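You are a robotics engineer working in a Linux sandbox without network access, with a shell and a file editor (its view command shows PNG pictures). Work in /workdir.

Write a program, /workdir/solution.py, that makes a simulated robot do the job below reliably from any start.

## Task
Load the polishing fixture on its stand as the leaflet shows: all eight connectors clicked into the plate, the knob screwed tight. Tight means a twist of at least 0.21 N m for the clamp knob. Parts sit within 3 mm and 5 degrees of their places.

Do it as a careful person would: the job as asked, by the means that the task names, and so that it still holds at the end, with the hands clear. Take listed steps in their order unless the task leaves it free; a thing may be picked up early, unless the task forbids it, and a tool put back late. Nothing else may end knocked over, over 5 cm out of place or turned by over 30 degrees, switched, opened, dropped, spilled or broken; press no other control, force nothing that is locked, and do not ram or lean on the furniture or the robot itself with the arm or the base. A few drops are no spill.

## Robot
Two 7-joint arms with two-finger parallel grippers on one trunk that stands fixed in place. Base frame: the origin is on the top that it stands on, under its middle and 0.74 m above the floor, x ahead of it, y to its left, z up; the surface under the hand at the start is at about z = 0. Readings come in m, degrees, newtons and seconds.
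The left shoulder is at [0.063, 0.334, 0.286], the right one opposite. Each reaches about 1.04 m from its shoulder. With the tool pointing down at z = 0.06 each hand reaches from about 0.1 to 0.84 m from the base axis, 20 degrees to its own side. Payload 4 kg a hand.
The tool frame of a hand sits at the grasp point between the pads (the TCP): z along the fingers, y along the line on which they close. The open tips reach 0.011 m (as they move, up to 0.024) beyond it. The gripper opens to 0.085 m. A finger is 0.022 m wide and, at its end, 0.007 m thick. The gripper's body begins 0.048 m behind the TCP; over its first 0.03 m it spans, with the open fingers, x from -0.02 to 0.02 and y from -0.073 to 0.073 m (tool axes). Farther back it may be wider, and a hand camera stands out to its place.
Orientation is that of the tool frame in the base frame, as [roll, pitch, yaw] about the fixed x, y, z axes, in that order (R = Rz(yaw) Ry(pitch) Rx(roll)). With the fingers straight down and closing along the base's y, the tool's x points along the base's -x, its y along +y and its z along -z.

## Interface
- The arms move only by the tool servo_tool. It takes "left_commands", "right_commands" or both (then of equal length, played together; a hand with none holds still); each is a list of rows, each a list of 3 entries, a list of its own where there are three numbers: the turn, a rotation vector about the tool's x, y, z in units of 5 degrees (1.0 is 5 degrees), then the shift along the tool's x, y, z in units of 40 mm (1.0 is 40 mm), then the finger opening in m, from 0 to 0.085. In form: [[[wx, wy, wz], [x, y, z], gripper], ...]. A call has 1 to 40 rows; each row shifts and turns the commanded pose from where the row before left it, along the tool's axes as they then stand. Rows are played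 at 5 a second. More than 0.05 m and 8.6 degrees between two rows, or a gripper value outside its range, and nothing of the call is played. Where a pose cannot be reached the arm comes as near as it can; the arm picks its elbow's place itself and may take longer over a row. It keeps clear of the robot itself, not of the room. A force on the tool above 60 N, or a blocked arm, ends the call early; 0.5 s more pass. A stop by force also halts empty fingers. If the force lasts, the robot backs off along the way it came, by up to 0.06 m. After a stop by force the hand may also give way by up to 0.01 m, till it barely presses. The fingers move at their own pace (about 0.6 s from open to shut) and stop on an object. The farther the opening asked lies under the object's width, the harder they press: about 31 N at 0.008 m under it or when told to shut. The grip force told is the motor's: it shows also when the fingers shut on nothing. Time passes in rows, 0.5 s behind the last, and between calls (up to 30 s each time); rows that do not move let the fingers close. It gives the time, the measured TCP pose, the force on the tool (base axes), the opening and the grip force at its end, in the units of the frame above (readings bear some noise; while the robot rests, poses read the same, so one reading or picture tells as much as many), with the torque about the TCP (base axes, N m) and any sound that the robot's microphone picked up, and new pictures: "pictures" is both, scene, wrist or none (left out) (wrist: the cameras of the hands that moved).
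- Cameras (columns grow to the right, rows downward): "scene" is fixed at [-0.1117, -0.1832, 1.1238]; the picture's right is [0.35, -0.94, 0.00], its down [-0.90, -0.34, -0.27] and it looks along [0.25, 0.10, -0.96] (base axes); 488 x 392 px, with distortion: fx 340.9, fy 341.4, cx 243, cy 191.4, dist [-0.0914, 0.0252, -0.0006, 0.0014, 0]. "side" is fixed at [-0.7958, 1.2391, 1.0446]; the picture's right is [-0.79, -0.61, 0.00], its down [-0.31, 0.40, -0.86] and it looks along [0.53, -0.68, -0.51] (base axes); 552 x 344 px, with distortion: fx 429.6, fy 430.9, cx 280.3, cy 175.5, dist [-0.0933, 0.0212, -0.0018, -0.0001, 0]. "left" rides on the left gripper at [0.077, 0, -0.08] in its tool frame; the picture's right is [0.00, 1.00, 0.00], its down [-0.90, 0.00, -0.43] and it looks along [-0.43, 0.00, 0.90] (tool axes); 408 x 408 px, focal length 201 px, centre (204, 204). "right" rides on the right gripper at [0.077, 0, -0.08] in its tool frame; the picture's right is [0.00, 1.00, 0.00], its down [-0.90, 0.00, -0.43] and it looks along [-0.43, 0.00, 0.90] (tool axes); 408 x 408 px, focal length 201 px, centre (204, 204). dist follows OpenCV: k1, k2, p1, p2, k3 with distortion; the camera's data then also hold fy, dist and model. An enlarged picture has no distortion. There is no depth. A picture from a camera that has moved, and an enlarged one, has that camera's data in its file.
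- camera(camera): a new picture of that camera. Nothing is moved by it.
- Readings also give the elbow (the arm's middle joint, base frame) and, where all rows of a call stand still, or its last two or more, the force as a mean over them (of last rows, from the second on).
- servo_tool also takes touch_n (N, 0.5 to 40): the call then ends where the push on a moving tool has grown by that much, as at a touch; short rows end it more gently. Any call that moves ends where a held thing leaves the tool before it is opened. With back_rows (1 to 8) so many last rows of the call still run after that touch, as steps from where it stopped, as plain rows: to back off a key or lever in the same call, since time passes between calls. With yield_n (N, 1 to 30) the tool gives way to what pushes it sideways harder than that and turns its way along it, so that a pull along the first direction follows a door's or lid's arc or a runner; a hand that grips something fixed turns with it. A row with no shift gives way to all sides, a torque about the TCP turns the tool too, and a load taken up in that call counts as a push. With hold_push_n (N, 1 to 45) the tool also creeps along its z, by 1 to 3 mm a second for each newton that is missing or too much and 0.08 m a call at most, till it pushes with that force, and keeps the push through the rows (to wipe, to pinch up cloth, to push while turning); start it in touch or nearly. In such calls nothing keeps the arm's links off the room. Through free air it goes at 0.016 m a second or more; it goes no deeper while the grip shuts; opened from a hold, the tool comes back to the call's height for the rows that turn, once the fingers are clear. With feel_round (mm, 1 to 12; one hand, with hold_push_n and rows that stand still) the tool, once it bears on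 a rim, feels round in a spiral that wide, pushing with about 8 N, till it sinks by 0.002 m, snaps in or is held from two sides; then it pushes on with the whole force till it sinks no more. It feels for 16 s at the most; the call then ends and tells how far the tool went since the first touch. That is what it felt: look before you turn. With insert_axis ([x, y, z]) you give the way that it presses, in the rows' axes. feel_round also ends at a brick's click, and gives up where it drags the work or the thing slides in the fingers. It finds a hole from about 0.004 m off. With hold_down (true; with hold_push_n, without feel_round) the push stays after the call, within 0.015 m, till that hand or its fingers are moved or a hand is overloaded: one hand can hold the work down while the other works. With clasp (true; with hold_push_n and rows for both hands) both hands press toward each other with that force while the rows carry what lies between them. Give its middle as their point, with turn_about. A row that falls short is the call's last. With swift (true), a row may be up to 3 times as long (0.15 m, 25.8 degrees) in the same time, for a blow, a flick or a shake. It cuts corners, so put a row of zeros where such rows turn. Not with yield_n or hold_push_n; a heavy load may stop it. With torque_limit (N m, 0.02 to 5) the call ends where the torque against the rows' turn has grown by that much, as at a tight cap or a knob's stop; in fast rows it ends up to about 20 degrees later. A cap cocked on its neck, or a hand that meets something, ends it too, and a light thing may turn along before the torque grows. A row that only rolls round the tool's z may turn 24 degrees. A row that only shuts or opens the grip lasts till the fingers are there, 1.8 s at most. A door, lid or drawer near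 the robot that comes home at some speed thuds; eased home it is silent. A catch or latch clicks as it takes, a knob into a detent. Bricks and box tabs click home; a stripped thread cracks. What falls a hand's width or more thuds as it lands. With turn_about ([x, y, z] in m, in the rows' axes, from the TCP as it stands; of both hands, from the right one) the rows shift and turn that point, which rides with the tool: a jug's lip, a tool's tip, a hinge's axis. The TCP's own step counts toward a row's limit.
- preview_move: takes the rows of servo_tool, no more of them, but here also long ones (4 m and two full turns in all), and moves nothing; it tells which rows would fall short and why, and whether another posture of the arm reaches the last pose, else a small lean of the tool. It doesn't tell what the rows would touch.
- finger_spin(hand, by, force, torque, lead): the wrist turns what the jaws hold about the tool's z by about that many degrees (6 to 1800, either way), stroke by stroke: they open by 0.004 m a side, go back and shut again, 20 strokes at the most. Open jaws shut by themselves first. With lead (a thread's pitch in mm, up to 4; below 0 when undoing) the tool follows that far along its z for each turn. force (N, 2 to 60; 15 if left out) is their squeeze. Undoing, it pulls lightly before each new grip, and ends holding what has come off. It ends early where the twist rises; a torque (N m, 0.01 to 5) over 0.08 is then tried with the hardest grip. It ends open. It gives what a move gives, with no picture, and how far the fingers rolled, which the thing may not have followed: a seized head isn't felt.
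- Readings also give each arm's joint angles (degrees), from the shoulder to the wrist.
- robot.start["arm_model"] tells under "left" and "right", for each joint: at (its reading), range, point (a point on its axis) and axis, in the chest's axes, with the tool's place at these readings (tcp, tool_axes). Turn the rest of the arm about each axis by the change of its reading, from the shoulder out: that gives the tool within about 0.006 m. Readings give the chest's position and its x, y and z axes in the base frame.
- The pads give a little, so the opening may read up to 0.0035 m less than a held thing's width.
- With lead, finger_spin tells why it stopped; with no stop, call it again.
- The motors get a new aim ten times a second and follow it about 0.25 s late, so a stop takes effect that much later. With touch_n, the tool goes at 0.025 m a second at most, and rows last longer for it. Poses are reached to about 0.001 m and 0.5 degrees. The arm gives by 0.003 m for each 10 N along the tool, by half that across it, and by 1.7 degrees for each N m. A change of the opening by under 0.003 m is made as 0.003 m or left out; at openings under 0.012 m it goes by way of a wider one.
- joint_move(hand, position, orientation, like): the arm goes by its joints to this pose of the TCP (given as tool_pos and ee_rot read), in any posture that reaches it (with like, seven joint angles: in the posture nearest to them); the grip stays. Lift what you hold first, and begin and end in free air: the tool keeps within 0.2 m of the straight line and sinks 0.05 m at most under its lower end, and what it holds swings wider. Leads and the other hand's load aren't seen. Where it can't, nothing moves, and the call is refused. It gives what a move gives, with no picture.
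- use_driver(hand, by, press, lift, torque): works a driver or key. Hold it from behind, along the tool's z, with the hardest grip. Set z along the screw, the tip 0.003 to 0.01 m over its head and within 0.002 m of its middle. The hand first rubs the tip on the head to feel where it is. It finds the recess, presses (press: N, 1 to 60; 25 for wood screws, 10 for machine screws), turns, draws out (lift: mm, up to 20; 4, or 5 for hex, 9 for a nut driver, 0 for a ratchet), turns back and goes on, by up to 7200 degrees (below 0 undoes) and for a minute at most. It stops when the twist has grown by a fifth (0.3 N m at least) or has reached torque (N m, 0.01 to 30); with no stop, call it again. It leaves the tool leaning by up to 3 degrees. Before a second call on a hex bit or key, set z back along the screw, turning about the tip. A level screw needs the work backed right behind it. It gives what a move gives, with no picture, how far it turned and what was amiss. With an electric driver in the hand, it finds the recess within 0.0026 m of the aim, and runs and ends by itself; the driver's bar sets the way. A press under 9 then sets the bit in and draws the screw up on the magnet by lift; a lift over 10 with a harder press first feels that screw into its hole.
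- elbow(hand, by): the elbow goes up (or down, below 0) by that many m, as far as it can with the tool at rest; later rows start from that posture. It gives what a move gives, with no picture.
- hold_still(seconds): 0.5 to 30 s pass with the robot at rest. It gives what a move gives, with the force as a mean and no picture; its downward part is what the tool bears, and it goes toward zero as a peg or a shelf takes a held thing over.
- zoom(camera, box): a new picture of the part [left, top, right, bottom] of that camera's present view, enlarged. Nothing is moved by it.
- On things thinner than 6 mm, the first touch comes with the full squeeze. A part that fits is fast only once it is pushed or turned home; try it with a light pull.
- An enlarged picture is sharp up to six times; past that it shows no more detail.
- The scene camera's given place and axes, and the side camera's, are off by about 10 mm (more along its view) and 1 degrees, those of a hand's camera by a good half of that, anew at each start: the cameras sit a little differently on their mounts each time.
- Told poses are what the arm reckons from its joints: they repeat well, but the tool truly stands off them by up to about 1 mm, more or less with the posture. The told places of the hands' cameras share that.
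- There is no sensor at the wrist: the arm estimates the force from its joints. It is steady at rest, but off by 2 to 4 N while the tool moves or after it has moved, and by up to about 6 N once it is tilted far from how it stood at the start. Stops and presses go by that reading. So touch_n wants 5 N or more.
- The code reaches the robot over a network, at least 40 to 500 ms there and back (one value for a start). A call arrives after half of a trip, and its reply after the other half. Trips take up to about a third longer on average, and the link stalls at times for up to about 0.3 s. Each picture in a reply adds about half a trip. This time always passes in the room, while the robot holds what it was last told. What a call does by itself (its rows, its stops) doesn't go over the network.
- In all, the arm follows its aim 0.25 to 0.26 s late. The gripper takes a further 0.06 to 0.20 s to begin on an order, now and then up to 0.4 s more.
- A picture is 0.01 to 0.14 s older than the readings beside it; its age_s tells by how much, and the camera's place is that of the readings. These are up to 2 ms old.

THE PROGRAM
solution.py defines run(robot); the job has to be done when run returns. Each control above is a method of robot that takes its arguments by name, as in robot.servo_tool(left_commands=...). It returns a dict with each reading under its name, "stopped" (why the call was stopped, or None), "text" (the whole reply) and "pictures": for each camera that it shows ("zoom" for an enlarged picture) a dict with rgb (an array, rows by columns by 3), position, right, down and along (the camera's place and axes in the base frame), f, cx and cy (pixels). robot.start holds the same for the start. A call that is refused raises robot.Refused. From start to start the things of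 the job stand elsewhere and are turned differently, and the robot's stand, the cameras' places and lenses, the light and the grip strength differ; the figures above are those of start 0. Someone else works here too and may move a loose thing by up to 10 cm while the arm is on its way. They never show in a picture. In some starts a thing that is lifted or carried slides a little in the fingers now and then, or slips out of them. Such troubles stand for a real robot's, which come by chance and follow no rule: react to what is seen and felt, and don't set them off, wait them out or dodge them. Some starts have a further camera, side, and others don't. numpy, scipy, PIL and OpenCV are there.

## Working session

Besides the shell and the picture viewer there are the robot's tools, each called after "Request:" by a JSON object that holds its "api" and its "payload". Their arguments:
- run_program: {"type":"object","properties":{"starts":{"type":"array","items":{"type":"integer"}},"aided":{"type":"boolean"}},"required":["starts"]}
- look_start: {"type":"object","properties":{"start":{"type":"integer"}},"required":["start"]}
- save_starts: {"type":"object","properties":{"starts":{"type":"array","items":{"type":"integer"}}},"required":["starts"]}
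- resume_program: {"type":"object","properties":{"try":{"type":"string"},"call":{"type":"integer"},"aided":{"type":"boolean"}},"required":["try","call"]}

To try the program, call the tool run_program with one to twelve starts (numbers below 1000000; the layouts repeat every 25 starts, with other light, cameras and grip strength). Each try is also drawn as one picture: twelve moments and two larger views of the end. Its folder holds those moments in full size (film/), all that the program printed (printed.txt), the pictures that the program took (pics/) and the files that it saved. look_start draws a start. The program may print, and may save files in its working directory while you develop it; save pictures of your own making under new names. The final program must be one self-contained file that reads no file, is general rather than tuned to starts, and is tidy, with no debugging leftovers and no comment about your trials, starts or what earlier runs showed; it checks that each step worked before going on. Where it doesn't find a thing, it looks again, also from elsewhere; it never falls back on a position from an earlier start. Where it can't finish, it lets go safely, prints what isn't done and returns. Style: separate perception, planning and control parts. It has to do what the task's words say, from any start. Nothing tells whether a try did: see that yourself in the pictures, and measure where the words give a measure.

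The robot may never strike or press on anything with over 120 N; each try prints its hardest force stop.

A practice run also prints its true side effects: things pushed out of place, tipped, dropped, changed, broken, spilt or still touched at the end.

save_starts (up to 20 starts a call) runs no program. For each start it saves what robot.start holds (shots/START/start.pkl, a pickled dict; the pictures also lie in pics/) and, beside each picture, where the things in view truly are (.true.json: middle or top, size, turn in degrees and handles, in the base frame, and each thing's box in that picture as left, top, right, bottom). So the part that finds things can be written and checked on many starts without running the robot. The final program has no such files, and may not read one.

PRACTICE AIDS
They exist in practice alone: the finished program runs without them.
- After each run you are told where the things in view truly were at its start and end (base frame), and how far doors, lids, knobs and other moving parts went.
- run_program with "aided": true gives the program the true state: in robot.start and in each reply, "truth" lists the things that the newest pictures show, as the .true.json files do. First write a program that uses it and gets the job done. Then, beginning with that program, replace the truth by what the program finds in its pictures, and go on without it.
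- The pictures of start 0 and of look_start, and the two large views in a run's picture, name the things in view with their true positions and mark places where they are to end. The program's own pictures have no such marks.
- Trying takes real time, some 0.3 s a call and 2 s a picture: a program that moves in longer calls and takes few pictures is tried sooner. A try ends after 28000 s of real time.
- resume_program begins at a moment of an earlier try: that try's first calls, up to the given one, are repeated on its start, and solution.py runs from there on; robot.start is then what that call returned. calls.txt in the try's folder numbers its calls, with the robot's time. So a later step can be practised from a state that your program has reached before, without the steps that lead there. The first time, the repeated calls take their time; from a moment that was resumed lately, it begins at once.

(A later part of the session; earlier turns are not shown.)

Request:
{"api": "run_program", "payload": {"starts": [2,3,6,9,13,15], "aided": true}}

```text
start 2: the program ran to its end; ended at 619 s after 421 calls; force stops 0; side effects: none; picture: runs/033_start2/film.png
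truly, at the start (base frame, m): polishing plate middle [0.054, -0.143, 0.047], turned 136.0 degrees; boot guide middle [-0.168, -0.096, 0.015], turned -99.0 degrees; large ring weight middle [0.371, -0.517, 0.007], turned 156.0 degrees; small ring weight middle [0.652, -0.332, 0.007], turned 144.0 degrees; cured connector middle [0.185, -0.364, 0.036], turned -25.0 degrees; cured connector middle [0.223, -0.382, 0.036], turned -25.0 degrees; cured connector middle [0.261, -0.4, 0.036], turned -25.0 degrees; cured connector middle [0.299, -0.418, 0.036], turned -25.0 degrees; cured connector middle [0.365, -0.379, 0.036], turned -19.0 degrees; cured connector middle [0.404, -0.392, 0.036], turned -19.0 degrees; cured connector middle [0.444, -0.406, 0.036], turned -19.0 degrees; cured connector middle [0.484, -0.419, 0.036], turned -19.0 degrees; clamp knob middle [0.358, -0.218, 0.009], turned -92.0 degrees; leaflet middle [0.461, -0.048, 0.133], turned -37.0 degrees; far connector holder middle [0.424, -0.399, 0.009], turned -19.0 degrees; near connector holder middle [0.242, -0.391, 0.009], turned -25.0 degrees
truly, at the end (base frame, m): polishing plate middle [0.25, -0.244, 0.077], turned 135.0 degrees; boot guide middle [-0.168, -0.096, 0.015], turned -99.0 degrees; large ring weight middle [0.371, -0.517, 0.007], turned 156.0 degrees; small ring weight middle [0.652, -0.332, 0.007], turned 144.0 degrees; cured connector middle [0.232, -0.288, 0.061], turned 135.0 degrees; cured connector middle [0.206, -0.262, 0.061], turned 135.0 degrees; cured connector middle [0.269, -0.288, 0.061], turned -45.0 degrees; cured connector middle [0.206, -0.225, 0.062], turned 135.0 degrees; cured connector middle [0.232, -0.199, 0.061], turned 135.0 degrees; cured connector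 middle [0.269, -0.199, 0.061], turned 135.0 degrees; cured connector middle [0.295, -0.262, 0.061], turned -45.0 degrees; cured connector middle [0.295, -0.225, 0.061], turned -45.0 degrees; clamp knob middle [0.358, -0.218, 0.009], turned -92.0 degrees
Setback: the connector slipped out.
Setback: the right arm didn't arrive: stopped (right hand): the held thing left the tool; the commanded pose is now the measured one.
Setback: the connector slipped out.
Setback: the connector slipped out.
end {'calls': 419, 't': 619.4, 'pics': 131}

start 3: the program ran to its end; ended at 763 s after 532 calls; force stops 0; side effects: none; picture: runs/033_start3/film.png
truly, at the start (base frame, m): polishing plate middle [0.213, 0.188, 0.047], turned 156.0 degrees; boot guide middle [0.264, 0.451, 0.015], turned 110.0 degrees; large ring weight middle [0.281, -0.431, 0.007], turned 53.0 degrees; small ring weight middle [0.486, -0.26, 0.007], turned -78.0 degrees; cured connector middle [0.161, -0.05, 0.036], turned -86.0 degrees; cured connector middle [0.164, -0.092, 0.036], turned -86.0 degrees; cured connector middle [0.167, -0.134, 0.036], turned -86.0 degrees; cured connector middle [0.323, -0.126, 0.036], turned -88.0 degrees; cured connector middle [0.325, -0.168, 0.036], turned -88.0 degrees; cured connector middle [0.326, -0.21, 0.036], turned -88.0 degrees; cured connector middle [0.328, -0.252, 0.036], turned -88.0 degrees; clamp knob middle [0.339, 0.158, 0.009], turned -15.0 degrees; leaflet middle [0.492, 0.058, 0.133], turned -88.0 degrees; far connector holder middle [0.326, -0.189, 0.009], turned -88.0 degrees; near connector holder middle [0.166, -0.113, 0.009], turned -86.0 degrees
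truly, at the end (base frame, m): polishing plate middle [0.255, 0.0, 0.077], turned 91.0 degrees; boot guide middle [0.264, 0.451, 0.015], turned 110.0 degrees; large ring weight middle [0.281, -0.431, 0.007], turned 53.0 degrees; small ring weight middle [0.486, -0.26, 0.007], turned -78.0 degrees; cured connector middle [0.211, 0.018, 0.061], turned -89.0 degrees; cured connector middle [0.211, -0.019, 0.061], turned 91.0 degrees; cured connector middle [0.236, 0.044, 0.061], turned -89.0 degrees; cured connector middle [0.237, -0.045, 0.061], turned -89.0 degrees; cured connector middle [0.299, 0.019, 0.061], turned -89.0 degrees; cured connector middle [0.273, 0.044, 0.061], turned -89.0 degrees; cured connector middle [0.274, -0.044, 0.061], turned 90.0 degrees; cured connector middle [0.3, -0.018, 0.061], turned -90.0 degrees; clamp knob middle [0.339, 0.158, 0.009], turned -15.0 degrees
Setback: the connector slipped out.
Setback: the connector slipped out.
Setback: the connector slipped out.
Setback: a joint move was refused: it found no way there; nothing moved.
Setback: the connector slipped out.
Setback: the connector slipped out.
end {'calls': 527, 't': 763.0, 'pics': 168}

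start 6: the program ran to its end; ended at 785 s after 527 calls; force stops 0; side effects: none; picture: runs/033_start6/film.png
truly, at the start (base frame, m): polishing plate middle [0.13, 0.156, 0.047], turned 132.0 degrees; boot guide middle [0.246, 0.357, 0.015], turned -15.0 degrees; large ring weight middle [0.208, -0.377, 0.007], turned -161.0 degrees; small ring weight middle [0.363, -0.374, 0.007], turned -147.0 degrees; cured connector middle [0.161, -0.044, 0.036], turned -88.0 degrees; cured connector middle [0.163, -0.086, 0.036], turned -88.0 degrees; cured connector middle [0.164, -0.128, 0.036], turned -88.0 degrees; cured connector middle [0.165, -0.17, 0.036], turned -88.0 degrees; cured connector middle [0.232, -0.13, 0.036], turned -84.0 degrees; cured connector middle [0.237, -0.172, 0.036], turned -84.0 degrees; cured connector middle [0.241, -0.214, 0.036], turned -84.0 degrees; cured connector middle [0.246, -0.255, 0.036], turned -84.0 degrees; clamp knob middle [0.361, 0.319, 0.009], turned 71.0 degrees; leaflet middle [0.501, -0.012, 0.133], turned -79.0 degrees; far connector holder middle [0.239, -0.193, 0.009], turned -84.0 degrees
truly, at the end (base frame, m): polishing plate middle [0.255, 0.0, 0.077], turned 89.0 degrees; boot guide middle [0.246, 0.357, 0.015], turned -15.0 degrees; large ring weight middle [0.208, -0.377, 0.007], turned -161.0 degrees; small ring weight middle [0.363, -0.374, 0.007], turned -147.0 degrees; cured connector middle [0.211, 0.019, 0.062], turned -91.0 degrees; cured connector middle [0.236, -0.044, 0.061], turned -91.0 degrees; cured connector middle [0.237, 0.045, 0.061], turned -91.0 degrees; cured connector middle [0.21, -0.017, 0.061], turned -91.0 degrees; cured connector middle [0.272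, -0.045, 0.061], turned -91.0 degrees; cured connector middle [0.193, -0.169, 0.004], turned -163.0 degrees; cured connector middle [0.161, -0.271, 0.028], turned 90.0 degrees; cured connector middle [0.274, 0.044, 0.061], turned -90.0 degrees; clamp knob middle [0.361, 0.319, 0.009], turned 71.0 degrees
Setback: the connector slipped out.
Setback: the fingers didn't close on the connector.
Setback: the connector slipped out.
Setback: the fingers didn't close on the connector.
Setback: the fingers didn't close on the connector.
Setback: the fingers didn't close on the connector.
Setback: the connector isn't seen in its place.
EXP too many setbacks in a row
Setback: the connector slipped out.
Setback: no grasp brings the connector on.
Setback: no grasp brings the connector on.
Setback: no grasp brings the connector on.
Setback: no grasp brings the connector on.
Setback: no grasp brings the connector on.
Setback: no grasp brings the connector on.
Setback: no grasp brings the connector on.
Setback: no grasp brings the connector on.
Setback: no grasp brings the connector on.
EXP too many setbacks in a row
Setback: the connector slipped out.
end {'calls': 521, 't': 785.1, 'pics': 175}

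start 9: the program ran to its end; ended at 609 s after 388 calls; force stops 0; side effects: none; picture: runs/033_start9/film.png
truly, at the start (base frame, m): polishing plate middle [0.134, 0.16, 0.047], turned 169.0 degrees; boot guide middle [0.2, 0.346, 0.015], turned -107.0 degrees; large ring weight middle [0.293, -0.432, 0.007], turned 73.0 degrees; small ring weight middle [0.39, -0.367, 0.007], turned 52.0 degrees; cured connector middle [0.213, -0.15, 0.036], turned -117.0 degrees; cured connector middle [0.194, -0.188, 0.036], turned -117.0 degrees; cured connector middle [0.176, -0.225, 0.036], turned -117.0 degrees; cured connector middle [0.157, -0.263, 0.036], turned -117.0 degrees; cured connector middle [0.33, -0.122, 0.036], turned -81.0 degrees; cured connector middle [0.337, -0.164, 0.036], turned -81.0 degrees; cured connector middle [0.343, -0.205, 0.036], turned -81.0 degrees; cured connector middle [0.35, -0.246, 0.036], turned -81.0 degrees; clamp knob middle [0.474, 0.192, 0.009], turned -5.0 degrees; leaflet middle [0.491, -0.064, 0.133], turned -89.0 degrees; far connector holder middle [0.34, -0.184, 0.009], turned -81.0 degrees; near connector holder middle [0.185, -0.207, 0.009], turned -117.0 degrees
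truly, at the end (base frame, m): polishing plate middle [0.255, 0.0, 0.077], turned 90.0 degrees; boot guide middle [0.2, 0.346, 0.015], turned -107.0 degrees; large ring weight middle [0.293, -0.432, 0.007], turned 73.0 degrees; small ring weight middle [0.39, -0.367, 0.007], turned 52.0 degrees; cured connector middle [0.21, -0.019, 0.062], turned -90.0 degrees; cured connector middle [0.237, 0.044, 0.062], turned -91.0 degrees; cured connector middle [0.211, 0.018, 0.061], turned -90.0 degrees; cured connector middle [0.236, -0.044, 0.061], turned 90.0 degrees; cured connector middle [0.299, 0.018, 0.061], turned -90.0 degrees; cured connector middle [0.272, -0.019, 0.046], turned -95.0 degrees; cured connector middle [0.273, 0.044, 0.061], turned -91.0 degrees; cured connector middle [0.273, -0.045, 0.061], turned -90.0 degrees; clamp knob middle [0.474, 0.192, 0.009], turned -5.0 degrees
Setback: the connector slipped out.
Setback: a joint move was refused: it found no way there; nothing moved.
Setback: a joint move was refused: it found no way there; nothing moved.
Setback: the connector slipped out.
EXP a connector doesn't click
Setback: the connector slipped out.
end {'calls': 384, 't': 608.6, 'pics': 118}

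start 13: the program ran to its end; ended at 663 s after 502 calls; force stops 0; side effects: none; picture: runs/033_start13/film.png
truly, at the start (base frame, m): polishing plate middle [0.25, 0.318, 0.047], turned -74.0 degrees; boot guide middle [0.218, 0.553, 0.015], turned 153.0 degrees; large ring weight middle [-0.012, -0.237, 0.007], turned -80.0 degrees; small ring weight middle [0.256, -0.223, 0.007], turned 103.0 degrees; cured connector middle [0.095, 0.051, 0.036], turned -73.0 degrees; cured connector middle [0.107, 0.011, 0.036], turned -73.0 degrees; cured connector middle [0.12, -0.029, 0.036], turned -73.0 degrees; cured connector middle [0.132, -0.069, 0.036], turned -73.0 degrees; cured connector middle [0.247, -0.041, 0.036], turned -57.0 degrees; cured connector middle [0.27, -0.076, 0.036], turned -57.0 degrees; cured connector middle [0.293, -0.111, 0.036], turned -57.0 degrees; cured connector middle [0.316, -0.146, 0.036], turned -57.0 degrees; clamp knob middle [0.073, 0.127, 0.009], turned 36.0 degrees; leaflet middle [0.462, 0.047, 0.133], turned -91.0 degrees; far connector holder middle [0.281, -0.093, 0.009], turned -57.0 degrees; near connector holder middle [0.113, -0.009, 0.009], turned -73.0 degrees
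truly, at the end (base frame, m): polishing plate middle [0.205, 0.1, 0.077], turned -89.0 degrees; boot guide middle [0.218, 0.553, 0.015], turned 153.0 degrees; large ring weight middle [-0.012, -0.237, 0.007], turned -80.0 degrees; small ring weight middle [0.256, -0.223, 0.007], turned 103.0 degrees; cured connector middle [0.16, 0.117, 0.062], turned -89.0 degrees; cured connector middle [0.129, -0.003, 0.013], turned -157.0 degrees; cured connector middle [0.08, -0.015, 0.004], turned 1.0 degrees; cured connector middle [0.514, -0.269, 0.028], turned -89.0 degrees; cured connector middle [0.25, 0.082, 0.061], turned -88.0 degrees; cured connector middle [0.224, 0.056, 0.061], turned -89.0 degrees; cured connector middle [0.249, 0.119, 0.061], turned -89.0 degrees; cured connector middle [0.222, 0.144, 0.061], turned -91.0 degrees; clamp knob middle [0.073, 0.127, 0.009], turned 36.0 degrees; near connector holder middle [0.113, -0.009, 0.009], turned -73.0 degrees; far connector holder middle [0.281, -0.094, 0.009], turned -57.0 degrees; leaflet middle [0.462, 0.047, 0.133], turned -91.0 degrees
Setback: the connector slipped out.
Setback: the connector slipped out.
EXP the connector isn't found
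Setback: the connector slipped out.
Setback: the connector slipped out.
EXP the connector isn't found
Traceback (most recent call last):
  File "solution.py", line 2340, in run
    try: _run(_Robot(robot))
         ~~~~^^^^^^^^^^^^^^^
  File "solution.py", line 2377, in _run
    try: job.work_through(step); break
         ~~~~~~~~~~~~~~~~^^^^^^
  File "solution.py", line 2236, in work_through
    self.bring_held(ends[1]) if self.handler.held else self.bring_one(*ends)
                                                       ~~~~~~~~~~~~~~^^^^^^^
  File "solution.py", line 2226, in bring_one
    self.handler.pick(transfer.arm, transfer.pick)
    ~~~~~~~~~~~~~~~~~^^^^^^^^^^^^^^^^^^^^^^^^^^^^^
  File "solution.py", line 2307, in g
    r = f(*a, **k)
  File "solution.py", line 1977, in pick
    self.lookout.check_part(arm, part)
    ~~~~~~~~~~~~~~~~~~~~~~~^^^^^^^^^^^
  File "solution.py", line 1927, in check_part
    self.miss(thing)
    ~~~~~~~~~^^^^^^^
  File "solution.py", line 1906, in miss
    self.world.lose(thing)
    ~~~~~~~~~~~~~~~^^^^^^^
  File "solution.py", line 879, in lose
    self.things.remove(thing)
    ~~~~~~~~~~~~~~~~~~^^^^^^^
ValueError: list.remove(x): x not in list

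end {'calls': 496, 't': 662.8, 'pics': 210}

start 15: the program ran to its end; ended at 1001 s after 797 calls; force stops 0; side effects: none; picture: runs/033_start15/film.png
truly, at the start (base frame, m): polishing plate middle [0.197, 0.17, 0.047], turned -122.0 degrees; boot guide middle [0.289, 0.389, 0.015], turned 157.0 degrees; large ring weight middle [0.414, -0.348, 0.007], turned -102.0 degrees; small ring weight middle [0.385, -0.2, 0.007], turned -176.0 degrees; cured connector middle [0.189, -0.174, 0.036], turned -98.0 degrees; cured connector middle [0.183, -0.216, 0.036], turned -98.0 degrees; cured connector middle [0.177, -0.257, 0.036], turned -98.0 degrees; cured connector middle [0.172, -0.299, 0.036], turned -98.0 degrees; cured connector middle [0.289, -0.129, 0.036], turned -84.0 degrees; cured connector middle [0.294, -0.171, 0.036], turned -84.0 degrees; cured connector middle [0.298, -0.213, 0.036], turned -84.0 degrees; cured connector middle [0.302, -0.255, 0.036], turned -84.0 degrees; clamp knob middle [0.497, 0.268, 0.009], turned -43.0 degrees; leaflet middle [0.533, -0.077, 0.133], turned -87.0 degrees; far connector holder middle [0.296, -0.192, 0.009], turned -84.0 degrees; near connector holder middle [0.18, -0.237, 0.009], turned -98.0 degrees
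truly, at the end (base frame, m): polishing plate middle [0.255, -0.001, 0.077], turned -90.0 degrees; boot guide middle [0.289, 0.389, 0.015], turned 157.0 degrees; large ring weight middle [0.414, -0.348, 0.007], turned -102.0 degrees; small ring weight middle [0.385, -0.2, 0.007], turned -176.0 degrees; cured connector middle [0.21, 0.018, 0.061], turned 90.0 degrees; cured connector middle [0.21, -0.019, 0.061], turned -90.0 degrees; cured connector middle [0.236, -0.045, 0.061], turned -90.0 degrees; cured connector middle [0.237, 0.043, 0.061], turned -90.0 degrees; cured connector middle [0.299, -0.019, 0.061], turned -90.0 degrees; cured connector middle [0.299, 0.018, 0.061], turned -90.0 degrees; cured connector middle [0.273, -0.045, 0.061], turned -90.0 degrees; cured connector middle [0.273, 0.044, 0.061], turned -90.0 degrees; clamp knob middle [0.497, 0.268, 0.009], turned -43.0 degrees
Setback: the connector slipped out.
Setback: the connector slipped out.
Setback: the connector slipped out.
Setback: the connector has slid in the fingers.
Setback: the connector isn't seen in its place.
Setback: the connector slipped out.
Setback: a joint move was refused: it found no way there; nothing moved.
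Setback: the connector slipped out.
Setback: the connector slipped out.
Setback: the connector isn't seen in its place.
Setback: the connector slipped out.
Setback: the connector slipped out.
end {'calls': 792, 't': 1000.5, 'pics': 257}
```

```bash
cd /workdir && grep -n "TWISTS" src/*.py && cat build.sh && ls src && wc -l src/*.py && cat lint.py 2>/dev/null | head -80
```

```text
src/f_arm.py:7:TWISTS = np.array([0, -20, 20, -45, 45, -70, 70, -100, 100])
src/f_arm.py:69:        joints = self.solve(np.repeat(tools, len(TWISTS), axis=0), np.tile(TWISTS, len(tools)))
src/i_job.py:208:TOUCH, TWISTS = 9, (2, -2, 4, -4, 0)
src/i_job.py:350:        for twist in TWISTS:
#!/bin/bash
cd /workdir; cat src/a_*.py src/b_*.py src/c_*.py src/d_*.py src/d2_*.py src/e_*.py src/f_*.py src/g_*.py src/h_*.py src/i_*.py > final.py
if [ "$1" = final ]; then cp final.py solution.py; else cat final.py debug.py $@ > solution.py; fi
python3 lint.py; python3 -c "import final" && wc -l final.py
a_geom.py
b_view.py
c_parts.py
d2_conn.py
d_search.py
e_world.py
f_arm.py
g_plan.py
h_control.py
i_job.py
   128 src/a_geom.py
   209 src/b_view.py
   137 src/c_parts.py
   192 src/d2_conn.py
   170 src/d_search.py
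    49 src/e_world.py
   279 src/f_arm.py
   387 src/g_plan.py
   189 src/h_control.py
   535 src/i_job.py
  2275 total
import ast,builtins,sys,re,symtable
src=open(sys.argv[1] if len(sys.argv)>1 else 'final.py').read(); tree=ast.parse(src)
top=symtable.symtable(src,'f','exec'); G={s.get_name() for s in top.get_symbols() if s.is_assigned() or s.is_imported() or s.is_namespace()}
used=set()
def walk(t):
    for s in t.get_symbols():
        n=s.get_name()
        if s.is_referenced() and (s.is_global() or t is top):
            used.add(n)
            if n not in G and not hasattr(builtins,n): print('undefined',n,t.get_name())
        if t is not top and t.get_type()=='function' and s.is_local() and not s.is_referenced() and n not in('_','self') and not n.startswith('.'):
            if not any(n in [x.get_name() for x in c.get_symbols()] for c in allch(t)): print('unused local',n,t.get_name())
    for c in t.get_children(): walk(c)
def allch(t):
    for c in t.get_children(): yield c; yield from allch(c)
walk(top)
print('unused globals',sorted(G-used-{'run'}))
defined=set(); loads={}
for n in ast.walk(tree):
    if isinstance(n,ast.ClassDef):
        for b in n.body:
            if isinstance(b,ast.FunctionDef): defined.add(b.name)
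            if isinstance(b,ast.AnnAssign): defined.add(b.target.id)
    if isinstance(n,ast.Attribute):
        if isinstance(n.ctx,ast.Store): defined.add(n.attr)
        elif not(isinstance(n.value,ast.Name) and n.value.id in('np','cv2','itertools','copy','ndimage','Rotation')): loads[n.attr]=n.lineno
import numpy as np
from scipy.spatial.transform import Rotation
known=set().union(*[dir(x) for x in(np.ndarray,np.linalg,np.random,np.random.Generator,np.minimum,list,str,dict,set,Rotation,type)])|set('start Refused zoom camera servo_tool preview_move joint_move finger_spin'.split())
print('unknown attrs',{a:l for a,l in loads.items() if a not in defined|known}); print('unused attrs',sorted(a for a in defined-set(loads) if not a.startswith('__')))
print('long lines',[i+1 for i,l in enumerate(src.split('\n')) if len(l)>140])
```

```bash
cd /workdir && cat src/i_job.py
```

```text
# ======================================================================================================
# The job
# ======================================================================================================

STACK = {PLATE: 0.030, GUIDE: 0.058, LARGE_RING: 0.0865, SMALL_RING: 0.1005, KNOB: 0.1145}
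BENCH_MIDDLE = (0.25, -0.05)
SEARCH_SPOTS = np.array([(x, y, 0) for x in (0.3, 0.05, 0.52) for y in (-0.1, 0.15, -0.35, 0.4, -0.58)])
STRAY = 0.13
SURE, SURE_ASKEW = 0.5, 0.65


class Lookout:
    """Keeps the world up to date by taking views."""

    def __init__(self, robot, world, pilot):
        self.world, self.pilot, self.arms = world, pilot, pilot.planner.arms
        self.scene, self.glimpses = Camera(robot, "scene"), []

    def is_free(self, pose, seeker):
        """Whether nothing else that is known lies at this place."""
        others = [thing for thing in self.world.things if thing is not seeker and thing.carrier is None]
        return not any(thing.kind.covers(apply(inverse(thing.pose), pose[:3, 3])) for thing in others)

    def search(self, camera, table, thing):
        """The pose at which an enlarged view confirms the thing on this map, or None."""
        for guess in table.guesses(thing.kind, 4, 0.5):
            if self.is_free(guess, thing):
                fit = fit_on_table(camera.look(apply(guess, thing.kind.hull(15))), thing.kind, guess, any_yaw=True)
                if fit.score > SURE and fit.seen > 0.5:
                    return fit.pose if thing.place is None else turned_like(fit.pose, thing.pose, thing.kind.period)
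        return None

    def search_askew(self, camera, thing):
        """The pose of a round part that rests on something near where it was lost, or None."""
        kind, near = thing.kind, upright(*thing.pose[:2, 3], 0, yaw_of(thing.pose))
        view = camera.look(apply(near, ring_points(STRAY + kind.radius, 0.02)))
        guess = fit_askew(view, kind, shifted(near, STACK[kind] * UP), STRAY).pose
        fit = fit_askew(camera.look(apply(guess, kind.hull(15))), kind, guess, 8 * MM)
        return fit.pose if fit.score > SURE_ASKEW and fit.seen > 0.7 else None

    def without_known_blue(self, view):
        for connector in self.world.all(CONNECTOR):
            view.hide(apply(connector.pose, CONNECTOR.hull(3)))
        view.hide(apply(self.world.one(LEAFLET).pose, LEAFLET.outline.points))
        return view

    def search_connector(self, camera, thing):
        """The pose of a connector near where it was lost, or None. It takes this view and one from elsewhere."""
        spot = bluest_spot(self.without_known_blue(camera.look()), thing.pose, 1.5 * STRAY)
        view = self.without_known_blue(camera.look(spot + ring_points(0.06, 0)))
        others = [other for other in self.glimpses[-3:] if np.linalg.norm(view.eye - other.eye) > 0.04]
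        self.glimpses.append(view)
        fit = max((fit_silhouette([view, other], spot) for other in others), key=lambda fit: fit.score, default=None)
        if fit is None or fit.score < max(SURE, 0.72 * fit.seen):
            return None
        return fit.pose if lean_of(fit.pose) > FALLEN_LEAN else turned_like(fit.pose, thing.pose, 90)

    def scan(self, camera, centre, reach):
        """Look for the lost things by their footprints on the mat."""
        table = TableMap(camera.look(), centre, reach)
        for thing in [thing for thing in self.world.lost if thing.kind is not CONNECTOR]:
            pose = self.search(camera, table, thing)
            if pose is not None:
                self.world.find(thing, pose)

    def scan_closely(self, camera, centre):
        """Look for the things that were lost near this point: in their places after all, or astray."""
        seen_before = [thing for thing in self.world.lost if thing.place is not None]
        for thing in [thing for thing in seen_before if apart(thing.pose, frame(centre)) < 0.3]:
            search = self.search_connector if thing.kind is CONNECTOR else self.search_askew
            if thing.carrier and self.is_there(camera, thing):
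                self.world.find(thing, thing.pose, thing.carrier)
            elif thing.kind is not HOLDER and (pose := search(camera, thing)) is not None:
                self.world.find(thing, pose)

    def learn_bench(self):
        """Register the scene camera on the things found so far; then it shows leaflet, mat and partition."""
        if not self.world.things:
            return
        self.scene.mount = self.scene.told
        drift, score = find_drift(self.scene.look(), [(thing.kind, thing.pose) for thing in self.world.things])
        if score < 0.4:
            return
        self.scene.mount = drift @ self.scene.told
        self.scan(self.scene, BENCH_MIDDLE, 0.7)
        view, stand = self.scene.look(), self.world.one(STAND)
        leaflet = max((fit_leaflet([view], guess, 20) for guess in guess_leaflet(view)), key=lambda fit: fit.score)
        if stand and leaflet.score > SURE_ASKEW:
            self.world.things.append(Thing(LEAFLET, leaflet.pose))
            self.world.mat = mat_corners(view)
            self.world.partition = find_partition(self.world.mat, bench_frame(stand.pose, leaflet.pose), leaflet.pose)

    def survey(self):
        """Find everything on the bench. Fingers that don't stand out against their background are turned to another."""
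        self.world.lost += [Thing(kind, None) for kind in (STAND, HOLDER, HOLDER, *STACK)]
        for arm in self.arms:
            for _ in range(4):
                if arm.camera.calibrate():
                    break
                arm.move(arm.aim @ upright(0, 0, 0, -20 * np.sign(arm.joints[6])))
            self.scan(arm.camera, BENCH_MIDDLE, 0.6)
        self.learn_bench()
        self.seek()
        for holder in self.world.all(HOLDER):
            self.world.things += [Thing(CONNECTOR, frame((spot + 8 * UP) * MM), holder) for spot in SLOT_SPOTS]

    def look_from_above(self):
        for arm in self.arms:
            self.pilot.rest(arm)
        if self.world.partition is None:
            self.learn_bench()
        else:
            self.scan(self.scene, BENCH_MIDDLE, 0.7)

    def look_down_on(self, spot):
        viewpoint = self.pilot.planner.viewpoint(spot, self.pilot.busy)
        if viewpoint:
            arm, joints = viewpoint
            self.pilot.travel(arm, joints)
            self.scan(arm.camera, spot, 0.3)
            self.scan_closely(arm.camera, spot)
            if self.world.partition is None:
                self.learn_bench()

    def seek(self):
        """Look for what is lost: around where it was, then with the scene camera, then from one place after another."""
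        self.glimpses.clear()
        last = [thing.pose[:3, 3] * (1, 1, 0) for thing in self.world.lost if thing.place is not None]
        close = [spot + offset for spot in last for offset in ((0, 0, 0), *ring_points(0.08, 0, 3))]
        looks = [*[partial(self.look_down_on, spot) for spot in close], self.look_from_above,
                 *[partial(self.look_down_on, spot) for spot in SEARCH_SPOTS]]
        for look in looks:
            if not self.world.missing():
                return
            try:
                look()
            except Setback as setback:
                print(f"While looking around, {setback}.")
        if self.world.missing():
            raise Failure(f"the {self.world.missing().name} isn't found")

    def track(self, view, thing):
        """Correct the place of a thing that should be where it was; tells whether it is, or None if it is hidden."""
        height = 0 if thing.carrier is None else STACK[thing.kind]
        pose = thing.pose if thing.kind is CONNECTOR else upright(*thing.pose[:2, 3], height, yaw_of(thing.pose))
        fit = fit_on_table(view, thing.kind, pose)
        if fit.seen < 0.12 and not view.shows(view.project(apply(pose, thing.kind.hull()))).all():
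            return None
        if thing.carrier is None and thing.kind.is_round and fit.score < SURE_ASKEW:
            askew = fit_askew(view, thing.kind, thing.pose, 6 * MM)
            fit = askew if askew.score > max(SURE_ASKEW, fit.score + 0.2) else fit
        if fit.score > SURE - 0.05:
            thing.put(fit.pose, thing.carrier)
        return fit.score > SURE - 0.05

    def is_there(self, camera, thing):
        """Whether an enlarged view shows the thing in its place; None if it is hidden."""
        view = camera.look(apply(thing.pose, thing.kind.hull(10)))
        if thing.kind is not CONNECTOR:
            return self.track(view, thing)
        return (thing.carrier or self.track(view, thing)) and shows_connector(view, thing.pose)

    def miss(self, thing):
        self.world.lose(thing)
        raise Setback(f"the {thing.kind.name} isn't seen in its place")

    def check_around(self, arm, centre):
        """Follow the loose things near the hand that somebody has moved; tells whether there were any."""
        view, moved = arm.camera.look(), False
        for thing in self.world.on(None):
            if thing.kind not in (STAND, LEAFLET, CONNECTOR) and apart(thing.pose, centre) < 0.25:
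                in_sight = np.mean(view.shows(view.project(apply(thing.pose, thing.kind.hull())))) > 0.5
                if in_sight and fit_on_table(view, thing.kind, thing.pose).score < 0.4:
                    pose = self.search(arm.camera, TableMap(view, thing.pose[:2, 3], STRAY + thing.kind.radius), thing)
                    if pose is not None:
                        moved |= apart(pose, thing.pose) > 8 * MM
                        thing.put(pose)
        return moved

    def check_part(self, arm, part):
        """Measure a part that is about to be taken; a connector in a holder is measured by that."""
        thing = part.carrier or part
        view = arm.camera.look(apply(thing.pose, thing.kind.hull(10)))
        if not self.track(view, thing) and not is_fallen(part):
            self.miss(thing)
        if part.kind is CONNECTOR and shows_connector(view, part.pose) is False:
            self.miss(part)

    def check_hold(self, arm, part, seat, leeway):
        """Measure the held part in the fingers, and what it is to be set on; tells whether the part has slid."""
        anchor = seat.carrier
        points = [apply(part.pose, part.kind.hull(12)), *([apply(anchor.pose, anchor.kind.hull(5))] if anchor else [])]
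        view = arm.camera.look(np.vstack(points))
        fit = fit_held(view, part.kind, part.pose, leeway)
        slid = has_slid(part.pose, fit.pose) and (part.kind is not CONNECTOR or leeway is ANY_SLIDE)
        if fit.score > 0.35:
            part.put(fit.pose, arm)
        view.hide(apply(part.pose, part.kind.hull(2)))
        if anchor and self.track(view, anchor) is False and part.kind is CONNECTOR:
            raise Setback(f"the {anchor.kind.name} isn't seen in its place")
        return slid


ENTRIES = {PLATE: 0.010, CONNECTOR: 0.010, GUIDE: 0.067, LARGE_RING: 0.0385, SMALL_RING: 0.0245, KNOB: 0.0105}
CLEAR_HEIGHT, SEATED, ON_RIM = 0.17, 2.5 * MM, 8 * MM
TOUCH, TWISTS = 9, (2, -2, 4, -4, 0)
PUSH_FORCES, PUSH_LEANS = range(13, 50, 4), (0.14, 0.22, 0.08)
KNOB_LEAD, KNOB_TURNS, KNOB_TORQUE = 1.25, 6, 0.38


def tool_over(part, seat, height):
    """The tool's pose that holds the part this high over the seat, turned the nearest way that fits."""
    return shifted(turned_like(seat.pose, part.pose, part.kind.period), height * UP) @ inverse(part.place)


class Handler:
    """Takes parts and sets them down."""

    def __init__(self, world, pilot, lookout):
        self.world, self.pilot, self.lookout = world, pilot, lookout
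        self.held, self.grasp, self.height_in_doubt = None, None, False

    def descend(self, arm, stance, way):
        """Follow the way down but for its last pose, once the arm is known to reach that."""
        if not arm.can_reach(*way):
            arm.shunned.append(stance.joints)
            raise Setback(f"the {arm.side} arm can't come down in this posture")
        arm.move(*way[:-1])

    def pick(self, arm, stance):
        part, grasp = stance.target, stance.grasp.pose
        self.pilot.travel(arm, stance.joints)
        if self.lookout.check_around(arm, part.pose):
            raise Setback("something was moved")
        self.lookout.check_part(arm, part)
        near = max(0.07 - part.pose[2, 3], (part.kind.size[2] + 8) * MM) - GRIPS[part.kind].tips * MM
        arm.opening = stance.grasp.opening
        above = shifted(part.pose @ grasp, rise_over(part.pose) * UP)
        self.descend(arm, stance, [above, shifted(part.pose @ grasp, near * UP), part.pose @ grasp])
        try:
            self.lookout.check_part(arm, part)
            goal = part.pose @ grasp
            arm.move(shifted(goal, near * UP), goal, step=0.005, touch_n=TOUCH)
            if arm.pose[2, 3] > goal[2, 3] + 2.5 * MM:
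                raise Setback(f"the fingers met something beside the {part.kind.name}")
            self.close_on(arm, part, stance.grasp)
        finally:
            arm.rise_to(above[2, 3])

    def close_on(self, arm, part, grasp):
        """A fallen connector is taken just above what it lies on, and the fingers' gap tells which way round it is."""
        fallen = is_fallen(part)
        if fallen:
            arm.sink(7 * MM, TOUCH, 2 * MM)
            arm.rise_to(arm.pose[2, 3] + MM + finger_reach(grasp.width) - finger_reach(grasp.opening))
        arm.set_fingers(0.0)
        if abs(arm.gap - grasp.width) > 4 * MM:
            arm.set_fingers(grasp.opening)
            raise Setback(f"the fingers didn't close on the {part.kind.name}")
        part.put(part.pose, arm)
        part.place[1, 3] -= apply(part.place, part.kind.size[2] * MM / 2 * UP)[1]
        if fallen and (arm.gap > 8.4 * MM) != (abs(part.place[1, 0]) > 0.7):
            part.place = part.place @ upright(0, 0, 0, 90)
        self.held, self.grasp, self.height_in_doubt = part, grasp, False

    def let_go(self, arm):
        """Open the fingers; gives the part that was in them."""
        part, self.held = self.held, None
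        part.put(part.pose)
        arm.set_fingers(self.grasp.opening)
        return part

    def check_grip(self, arm):
        if self.held and arm.gap < 2 * MM:
            part = self.let_go(arm)
            self.world.lose(part)
            arm.rise_to(CLEAR_HEIGHT)
            raise Setback(f"the {part.kind.name} slipped out")

    def check_hold(self, arm, seat, leeway):
        """A connector is easily mixed up with others behind it, so its slide is confirmed from higher up."""
        self.check_grip(arm)
        part, held_at, start = self.held, self.held.place, arm.aim
        slid = self.lookout.check_hold(arm, part, seat, leeway)
        if slid and part.kind is CONNECTOR:
            part.place = held_at
            arm.move(shifted(start, 0.04 * UP))
            slid = self.lookout.check_hold(arm, part, seat, leeway)
            arm.move(start)
        if slid:
            self.height_in_doubt = True
            raise Setback(f"the {part.kind.name} has slid in the fingers")

    def place(self, arm, stance):
        part, seat = self.held, stance.target
        self.check_grip(arm)
        self.pilot.travel(arm, stance.joints)
        self.check_hold(arm, seat, ANY_SLIDE)
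        if seat.carrier is None:
            seat.put(turned_like(seat.pose, part.pose, 0))
        entry = ENTRIES[part.kind] if seat.carrier else 0.0
        above = tool_over(part, seat, rise_over(seat.pose))
        self.descend(arm, stance, [above, tool_over(part, seat, entry + 14 * MM), tool_over(part, seat, 0)])
        try:
            self.check_hold(arm, seat, STEADY)
            if part.kind is CONNECTOR and seat.carrier and self.height_in_doubt:
                self.gauge(arm, seat)
            goal = tool_over(part, seat, 0)
            arm.move(tool_over(part, seat, entry + 7 * MM), step=0.005)
            if seat.carrier is None:
                self.sink(arm, shifted(goal, -10 * MM * UP), TOUCH)
            elif part.kind is CONNECTOR:
                self.click_in(arm, seat, goal)
            elif part.kind is KNOB:
                self.screw_on(arm, goal)
            else:
                self.lower(arm, goal)
            self.let_go(arm).put(seat.pose, seat.carrier)
        except Failure:
            self.let_go(arm)
            raise
        finally:
            arm.rise_to(above[2, 3])
        if self.lookout.is_there(arm.camera, part) is False:
            self.lookout.miss(part)

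    def sink(self, arm, goal, force, step=4 * MM):
        """Go straight down until the force is felt or the goal is passed; gives the height left."""
        arm.sink(arm.aim[2, 3] - goal[2, 3] + 5 * MM, force, step)
        self.check_grip(arm)
        return arm.pose[2, 3] - goal[2, 3]

    def gauge(self, arm, seat):
        """Touch the connector on the rim of its socket, to learn how low it hangs in the fingers."""
        part, hover, rim = self.held, arm.aim, seat.pose[2, 3] + ENTRIES[CONNECTOR]
        arm.move(shifted(tool_over(part, seat, 22 * MM), 4 * MM * hover[:3, 1]), step=0.005)
        self.sink(arm, tool_over(part, seat, 5 * MM), TOUCH - 2)
        if not arm.stopped:
            raise Setback("the connector doesn't touch its socket")
        part.put(at_height(arm.camera.pose[:3, 3], part.pose, rim), arm)
        arm.rise_to(tool_over(part, seat, 22 * MM)[2, 3])
        self.lookout.check_hold(arm, part, seat, AT_KNOWN_HEIGHT)
        self.height_in_doubt = False

    def lower(self, arm, goal):
        """A part that stalls on its way down is tried turned a little to either side, and then felt in."""
        part, left = self.held, self.sink(arm, goal, TOUCH)
        for twist in TWISTS:
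            if left > SEATED and part.kind.period:
                turned = goal @ part.place @ upright(0, 0, 0, twist) @ inverse(part.place)
                arm.rise_to(arm.pose[2, 3] + 3 * MM)
                arm.move(shifted(turned, (left + 3 * MM) * UP))
                left = self.sink(arm, goal, TOUCH)
        if left > SEATED:
            arm.feel_in(TOUCH)
            if self.sink(arm, goal, TOUCH + 3) > SEATED:
                raise Setback(f"the {part.kind.name} doesn't go down")

    def find_socket(self, arm, goal):
        """Feeling round carries the tool on past the socket and cocks the connector, so it comes halfway back."""
        arm.feel_in(TOUCH)
        if "snap" in arm.heard:
            return
        if arm.pose[2, 3] - goal[2, 3] > ON_RIM:
            self.height_in_doubt = True
            raise Setback("the connector doesn't find its socket")
        arm.move(shifted(arm.aim, (goal - arm.aim)[:3, 3] * (0.5, 0.5, 0)))

    def click_in(self, arm, seat, goal):
        """Only the click tells that a connector is home. The push leans inwards, so that the plate doesn't tip."""
        arm.heard = ""
        if self.sink(arm, goal, TOUCH - 1, 2.5 * MM) > ON_RIM and "snap" not in arm.heard:
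            self.find_socket(arm, goal)
        if "snap" in arm.heard:
            return arm.rise_to(arm.pose[2, 3])
        inward, touching = unit((seat.carrier.pose - seat.pose)[:3, 3] * (1, 1, 0)), arm.aim
        for lean in PUSH_LEANS:
            self.push_home(arm, lean * inward - UP)
            if "snap" in arm.heard:
                return
            arm.set_fingers(self.grasp.opening)
            arm.move(touching)
            arm.set_fingers(0.0)
        raise Failure("a connector doesn't click")

    def push_home(self, arm, way):
        """Push harder and harder until the click is heard, or the fingers stray or slide; then ease off."""
        touching, start = arm.aim, arm.pose
        for force in PUSH_FORCES:
            arm.press(touching, force * way)
            astray = apart(arm.pose, start) > 2.2 * MM or start[2, 3] - arm.pose[2, 3] > 7 * MM
            if "snap" in arm.heard or arm.stopped or astray:
                break
        arm.move(shifted(touching, (arm.pose[2, 3] - start[2, 3]) * UP), step=0.004)

    def screw_on(self, arm, goal):
        """The knob is tight once the twist rises to the torque at the thread's end; if it jams early, it is undone."""
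        if self.sink(arm, goal, 6) > (KNOB_TURNS * KNOB_LEAD + 2) * MM:
            arm.feel_in(TOUCH)
        turned = 0
        for _ in range(8):
            turned += arm.spin(1800, force=15, torque=KNOB_TORQUE, lead=KNOB_LEAD)
            if "rose to the torque" in (arm.stopped or ""):
                if turned > 360 * KNOB_TURNS / 2:
                    return
                arm.spin(-turned - 180, force=30, lead=-KNOB_LEAD)
                turned = 0
        raise Failure("the clamp knob doesn't come tight")

    def put_down(self, arm):
        """Set the held part down on the nearest free spot, whichever way up it is."""
        arm.rise_to(CLEAR_HEIGHT)
        for spot in self.pilot.planner.free_spots(self.held.kind, self.held.pose)[:1]:
            arm.move(shifted(arm.aim, (spot.pose - self.held.pose)[:3, 3] * (1, 1, 0)), touch_n=TOUCH)
        arm.sink(arm.aim[2, 3], TOUCH, 4 * MM)
        self.let_go(arm)
        arm.rise_to(CLEAR_HEIGHT)


STEP_NAMES = ("the plate on its stand", "the far four connectors", "the near four connectors", "the boot guide",
              "the large ring weight", "the small ring weight", "the clamp knob")


@dataclass
class Step:
    """A step of the leaflet: its parts, and the seats that they go into."""
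    parts: list
    seats: list

    def open_ends(self):
        """The parts and the seats that are still to be joined."""
        pairs = [(part, seat) for part in self.parts for seat in self.seats
                 if part.carrier is seat.carrier and apart(part.pose, seat.pose) < 10 * MM]
        joined = [one for pair in pairs for one in pair]
        return [part for part in self.parts if part not in joined], [seat for seat in self.seats if seat not in joined]


def leaflet_steps(world):
    """The steps that STEP_NAMES lists. A seated plate has the axes of the stand."""
    stand, plate, guide = world.one(STAND), world.one(PLATE), world.one(GUIDE)
    bench = inverse(bench_frame(stand.pose, world.one(LEAFLET).pose))
    far, near = sorted(world.all(HOLDER), key=lambda holder: -(bench @ holder.pose)[1, 3])

    def sockets(side):
        spots = [spot for spot in (SOCKET_SPOTS + 3 * UP) * MM if side * apply(bench @ stand.pose, spot)[1] > 0]
        return [Thing(CONNECTOR, frame(spot), plate) for spot in spots]

    def stacking(kind, carrier):
        return Step([world.one(kind)], [Thing(kind, frame((STACK[kind] - STACK.get(carrier.kind, 0)) * UP), carrier)])

    return [stacking(PLATE, stand), Step(world.on(far), sockets(1)), Step(world.on(near), sockets(-1)),
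            stacking(GUIDE, plate), *[stacking(kind, guide) for kind in (LARGE_RING, SMALL_RING, KNOB)]]


MOST_TRIES = 20


class Job:
    def __init__(self, robot):
        self.world, self.arms = World(), [Arm(robot, side) for side in ("left", "right")]
        self.planner = Planner(self.world, self.arms)
        self.pilot = Pilot(self.planner)
        self.lookout = Lookout(robot, self.world, self.pilot)
        self.handler = Handler(self.world, self.pilot, self.lookout)
        self.steps_done = 0

    def bring_held(self, seats):
        """Bring the held part into one of the seats, or else to a free spot."""
        arm, part = self.pilot.busy, self.handler.held
        self.handler.check_grip(arm)
        stance = self.planner.onward(arm, part, self.handler.grasp, seats)
        if not stance:
            self.pilot.forget()
            raise Setback(f"there is no place for the {part.kind.name}")
        self.handler.place(arm, stance)

    def bring_one(self, parts, seats):
        """Bring one of the parts into one of the seats, or to a free spot on its way there."""
        transfer = self.planner.next_transfer(parts, seats, self.pilot.busy)
        if not transfer:
            self.pilot.forget()
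            raise Setback(f"no grasp brings the {parts[0].kind.name} on")
        try:
            self.handler.pick(transfer.arm, transfer.pick)
        except Setback:
            transfer.arm.shunned.append(transfer.pick.joints)
            raise
        self.handler.place(transfer.arm, transfer.place)

    def work_through(self, step):
        tries = 0
        while (ends := step.open_ends())[1]:
            try:
                self.bring_held(ends[1]) if self.handler.held else self.bring_one(*ends)
            except Setback as setback:
                print(f"Setback: {setback}.")
            self.lookout.seek()
            tries += 1
            if len(step.open_ends()[1]) < len(ends[1]):
                tries = 0
                self.pilot.forget()
            elif tries > MOST_TRIES:
                raise Failure("too many setbacks in a row")

    def work(self):
        self.lookout.survey()
        for step in leaflet_steps(self.world):
            self.work_through(step)
            self.steps_done += 1

    def stand_down(self):
        """Set down what is still held, and take the hands out of the way."""
        self.pilot.forget()
        for tries_left in reversed(range(5)):
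            try:
                if self.handler.held:
                    self.bring_held([]) if tries_left > 1 else self.handler.put_down(self.pilot.busy)
                for arm in self.arms:
                    self.pilot.rest(arm)
                return
            except Setback as setback:
                print(f"While standing down, {setback}.")


def run(robot):
    job = Job(robot)
    try:
        job.work()
    except Exception as failure:
        print(f"Stopped ({type(failure).__name__}): {failure}.")
    job.stand_down()
    left = STEP_NAMES[job.steps_done:]
    print(f"Not done: {', '.join(left)}." if left else "The fixture is loaded and the knob is tight.")
```

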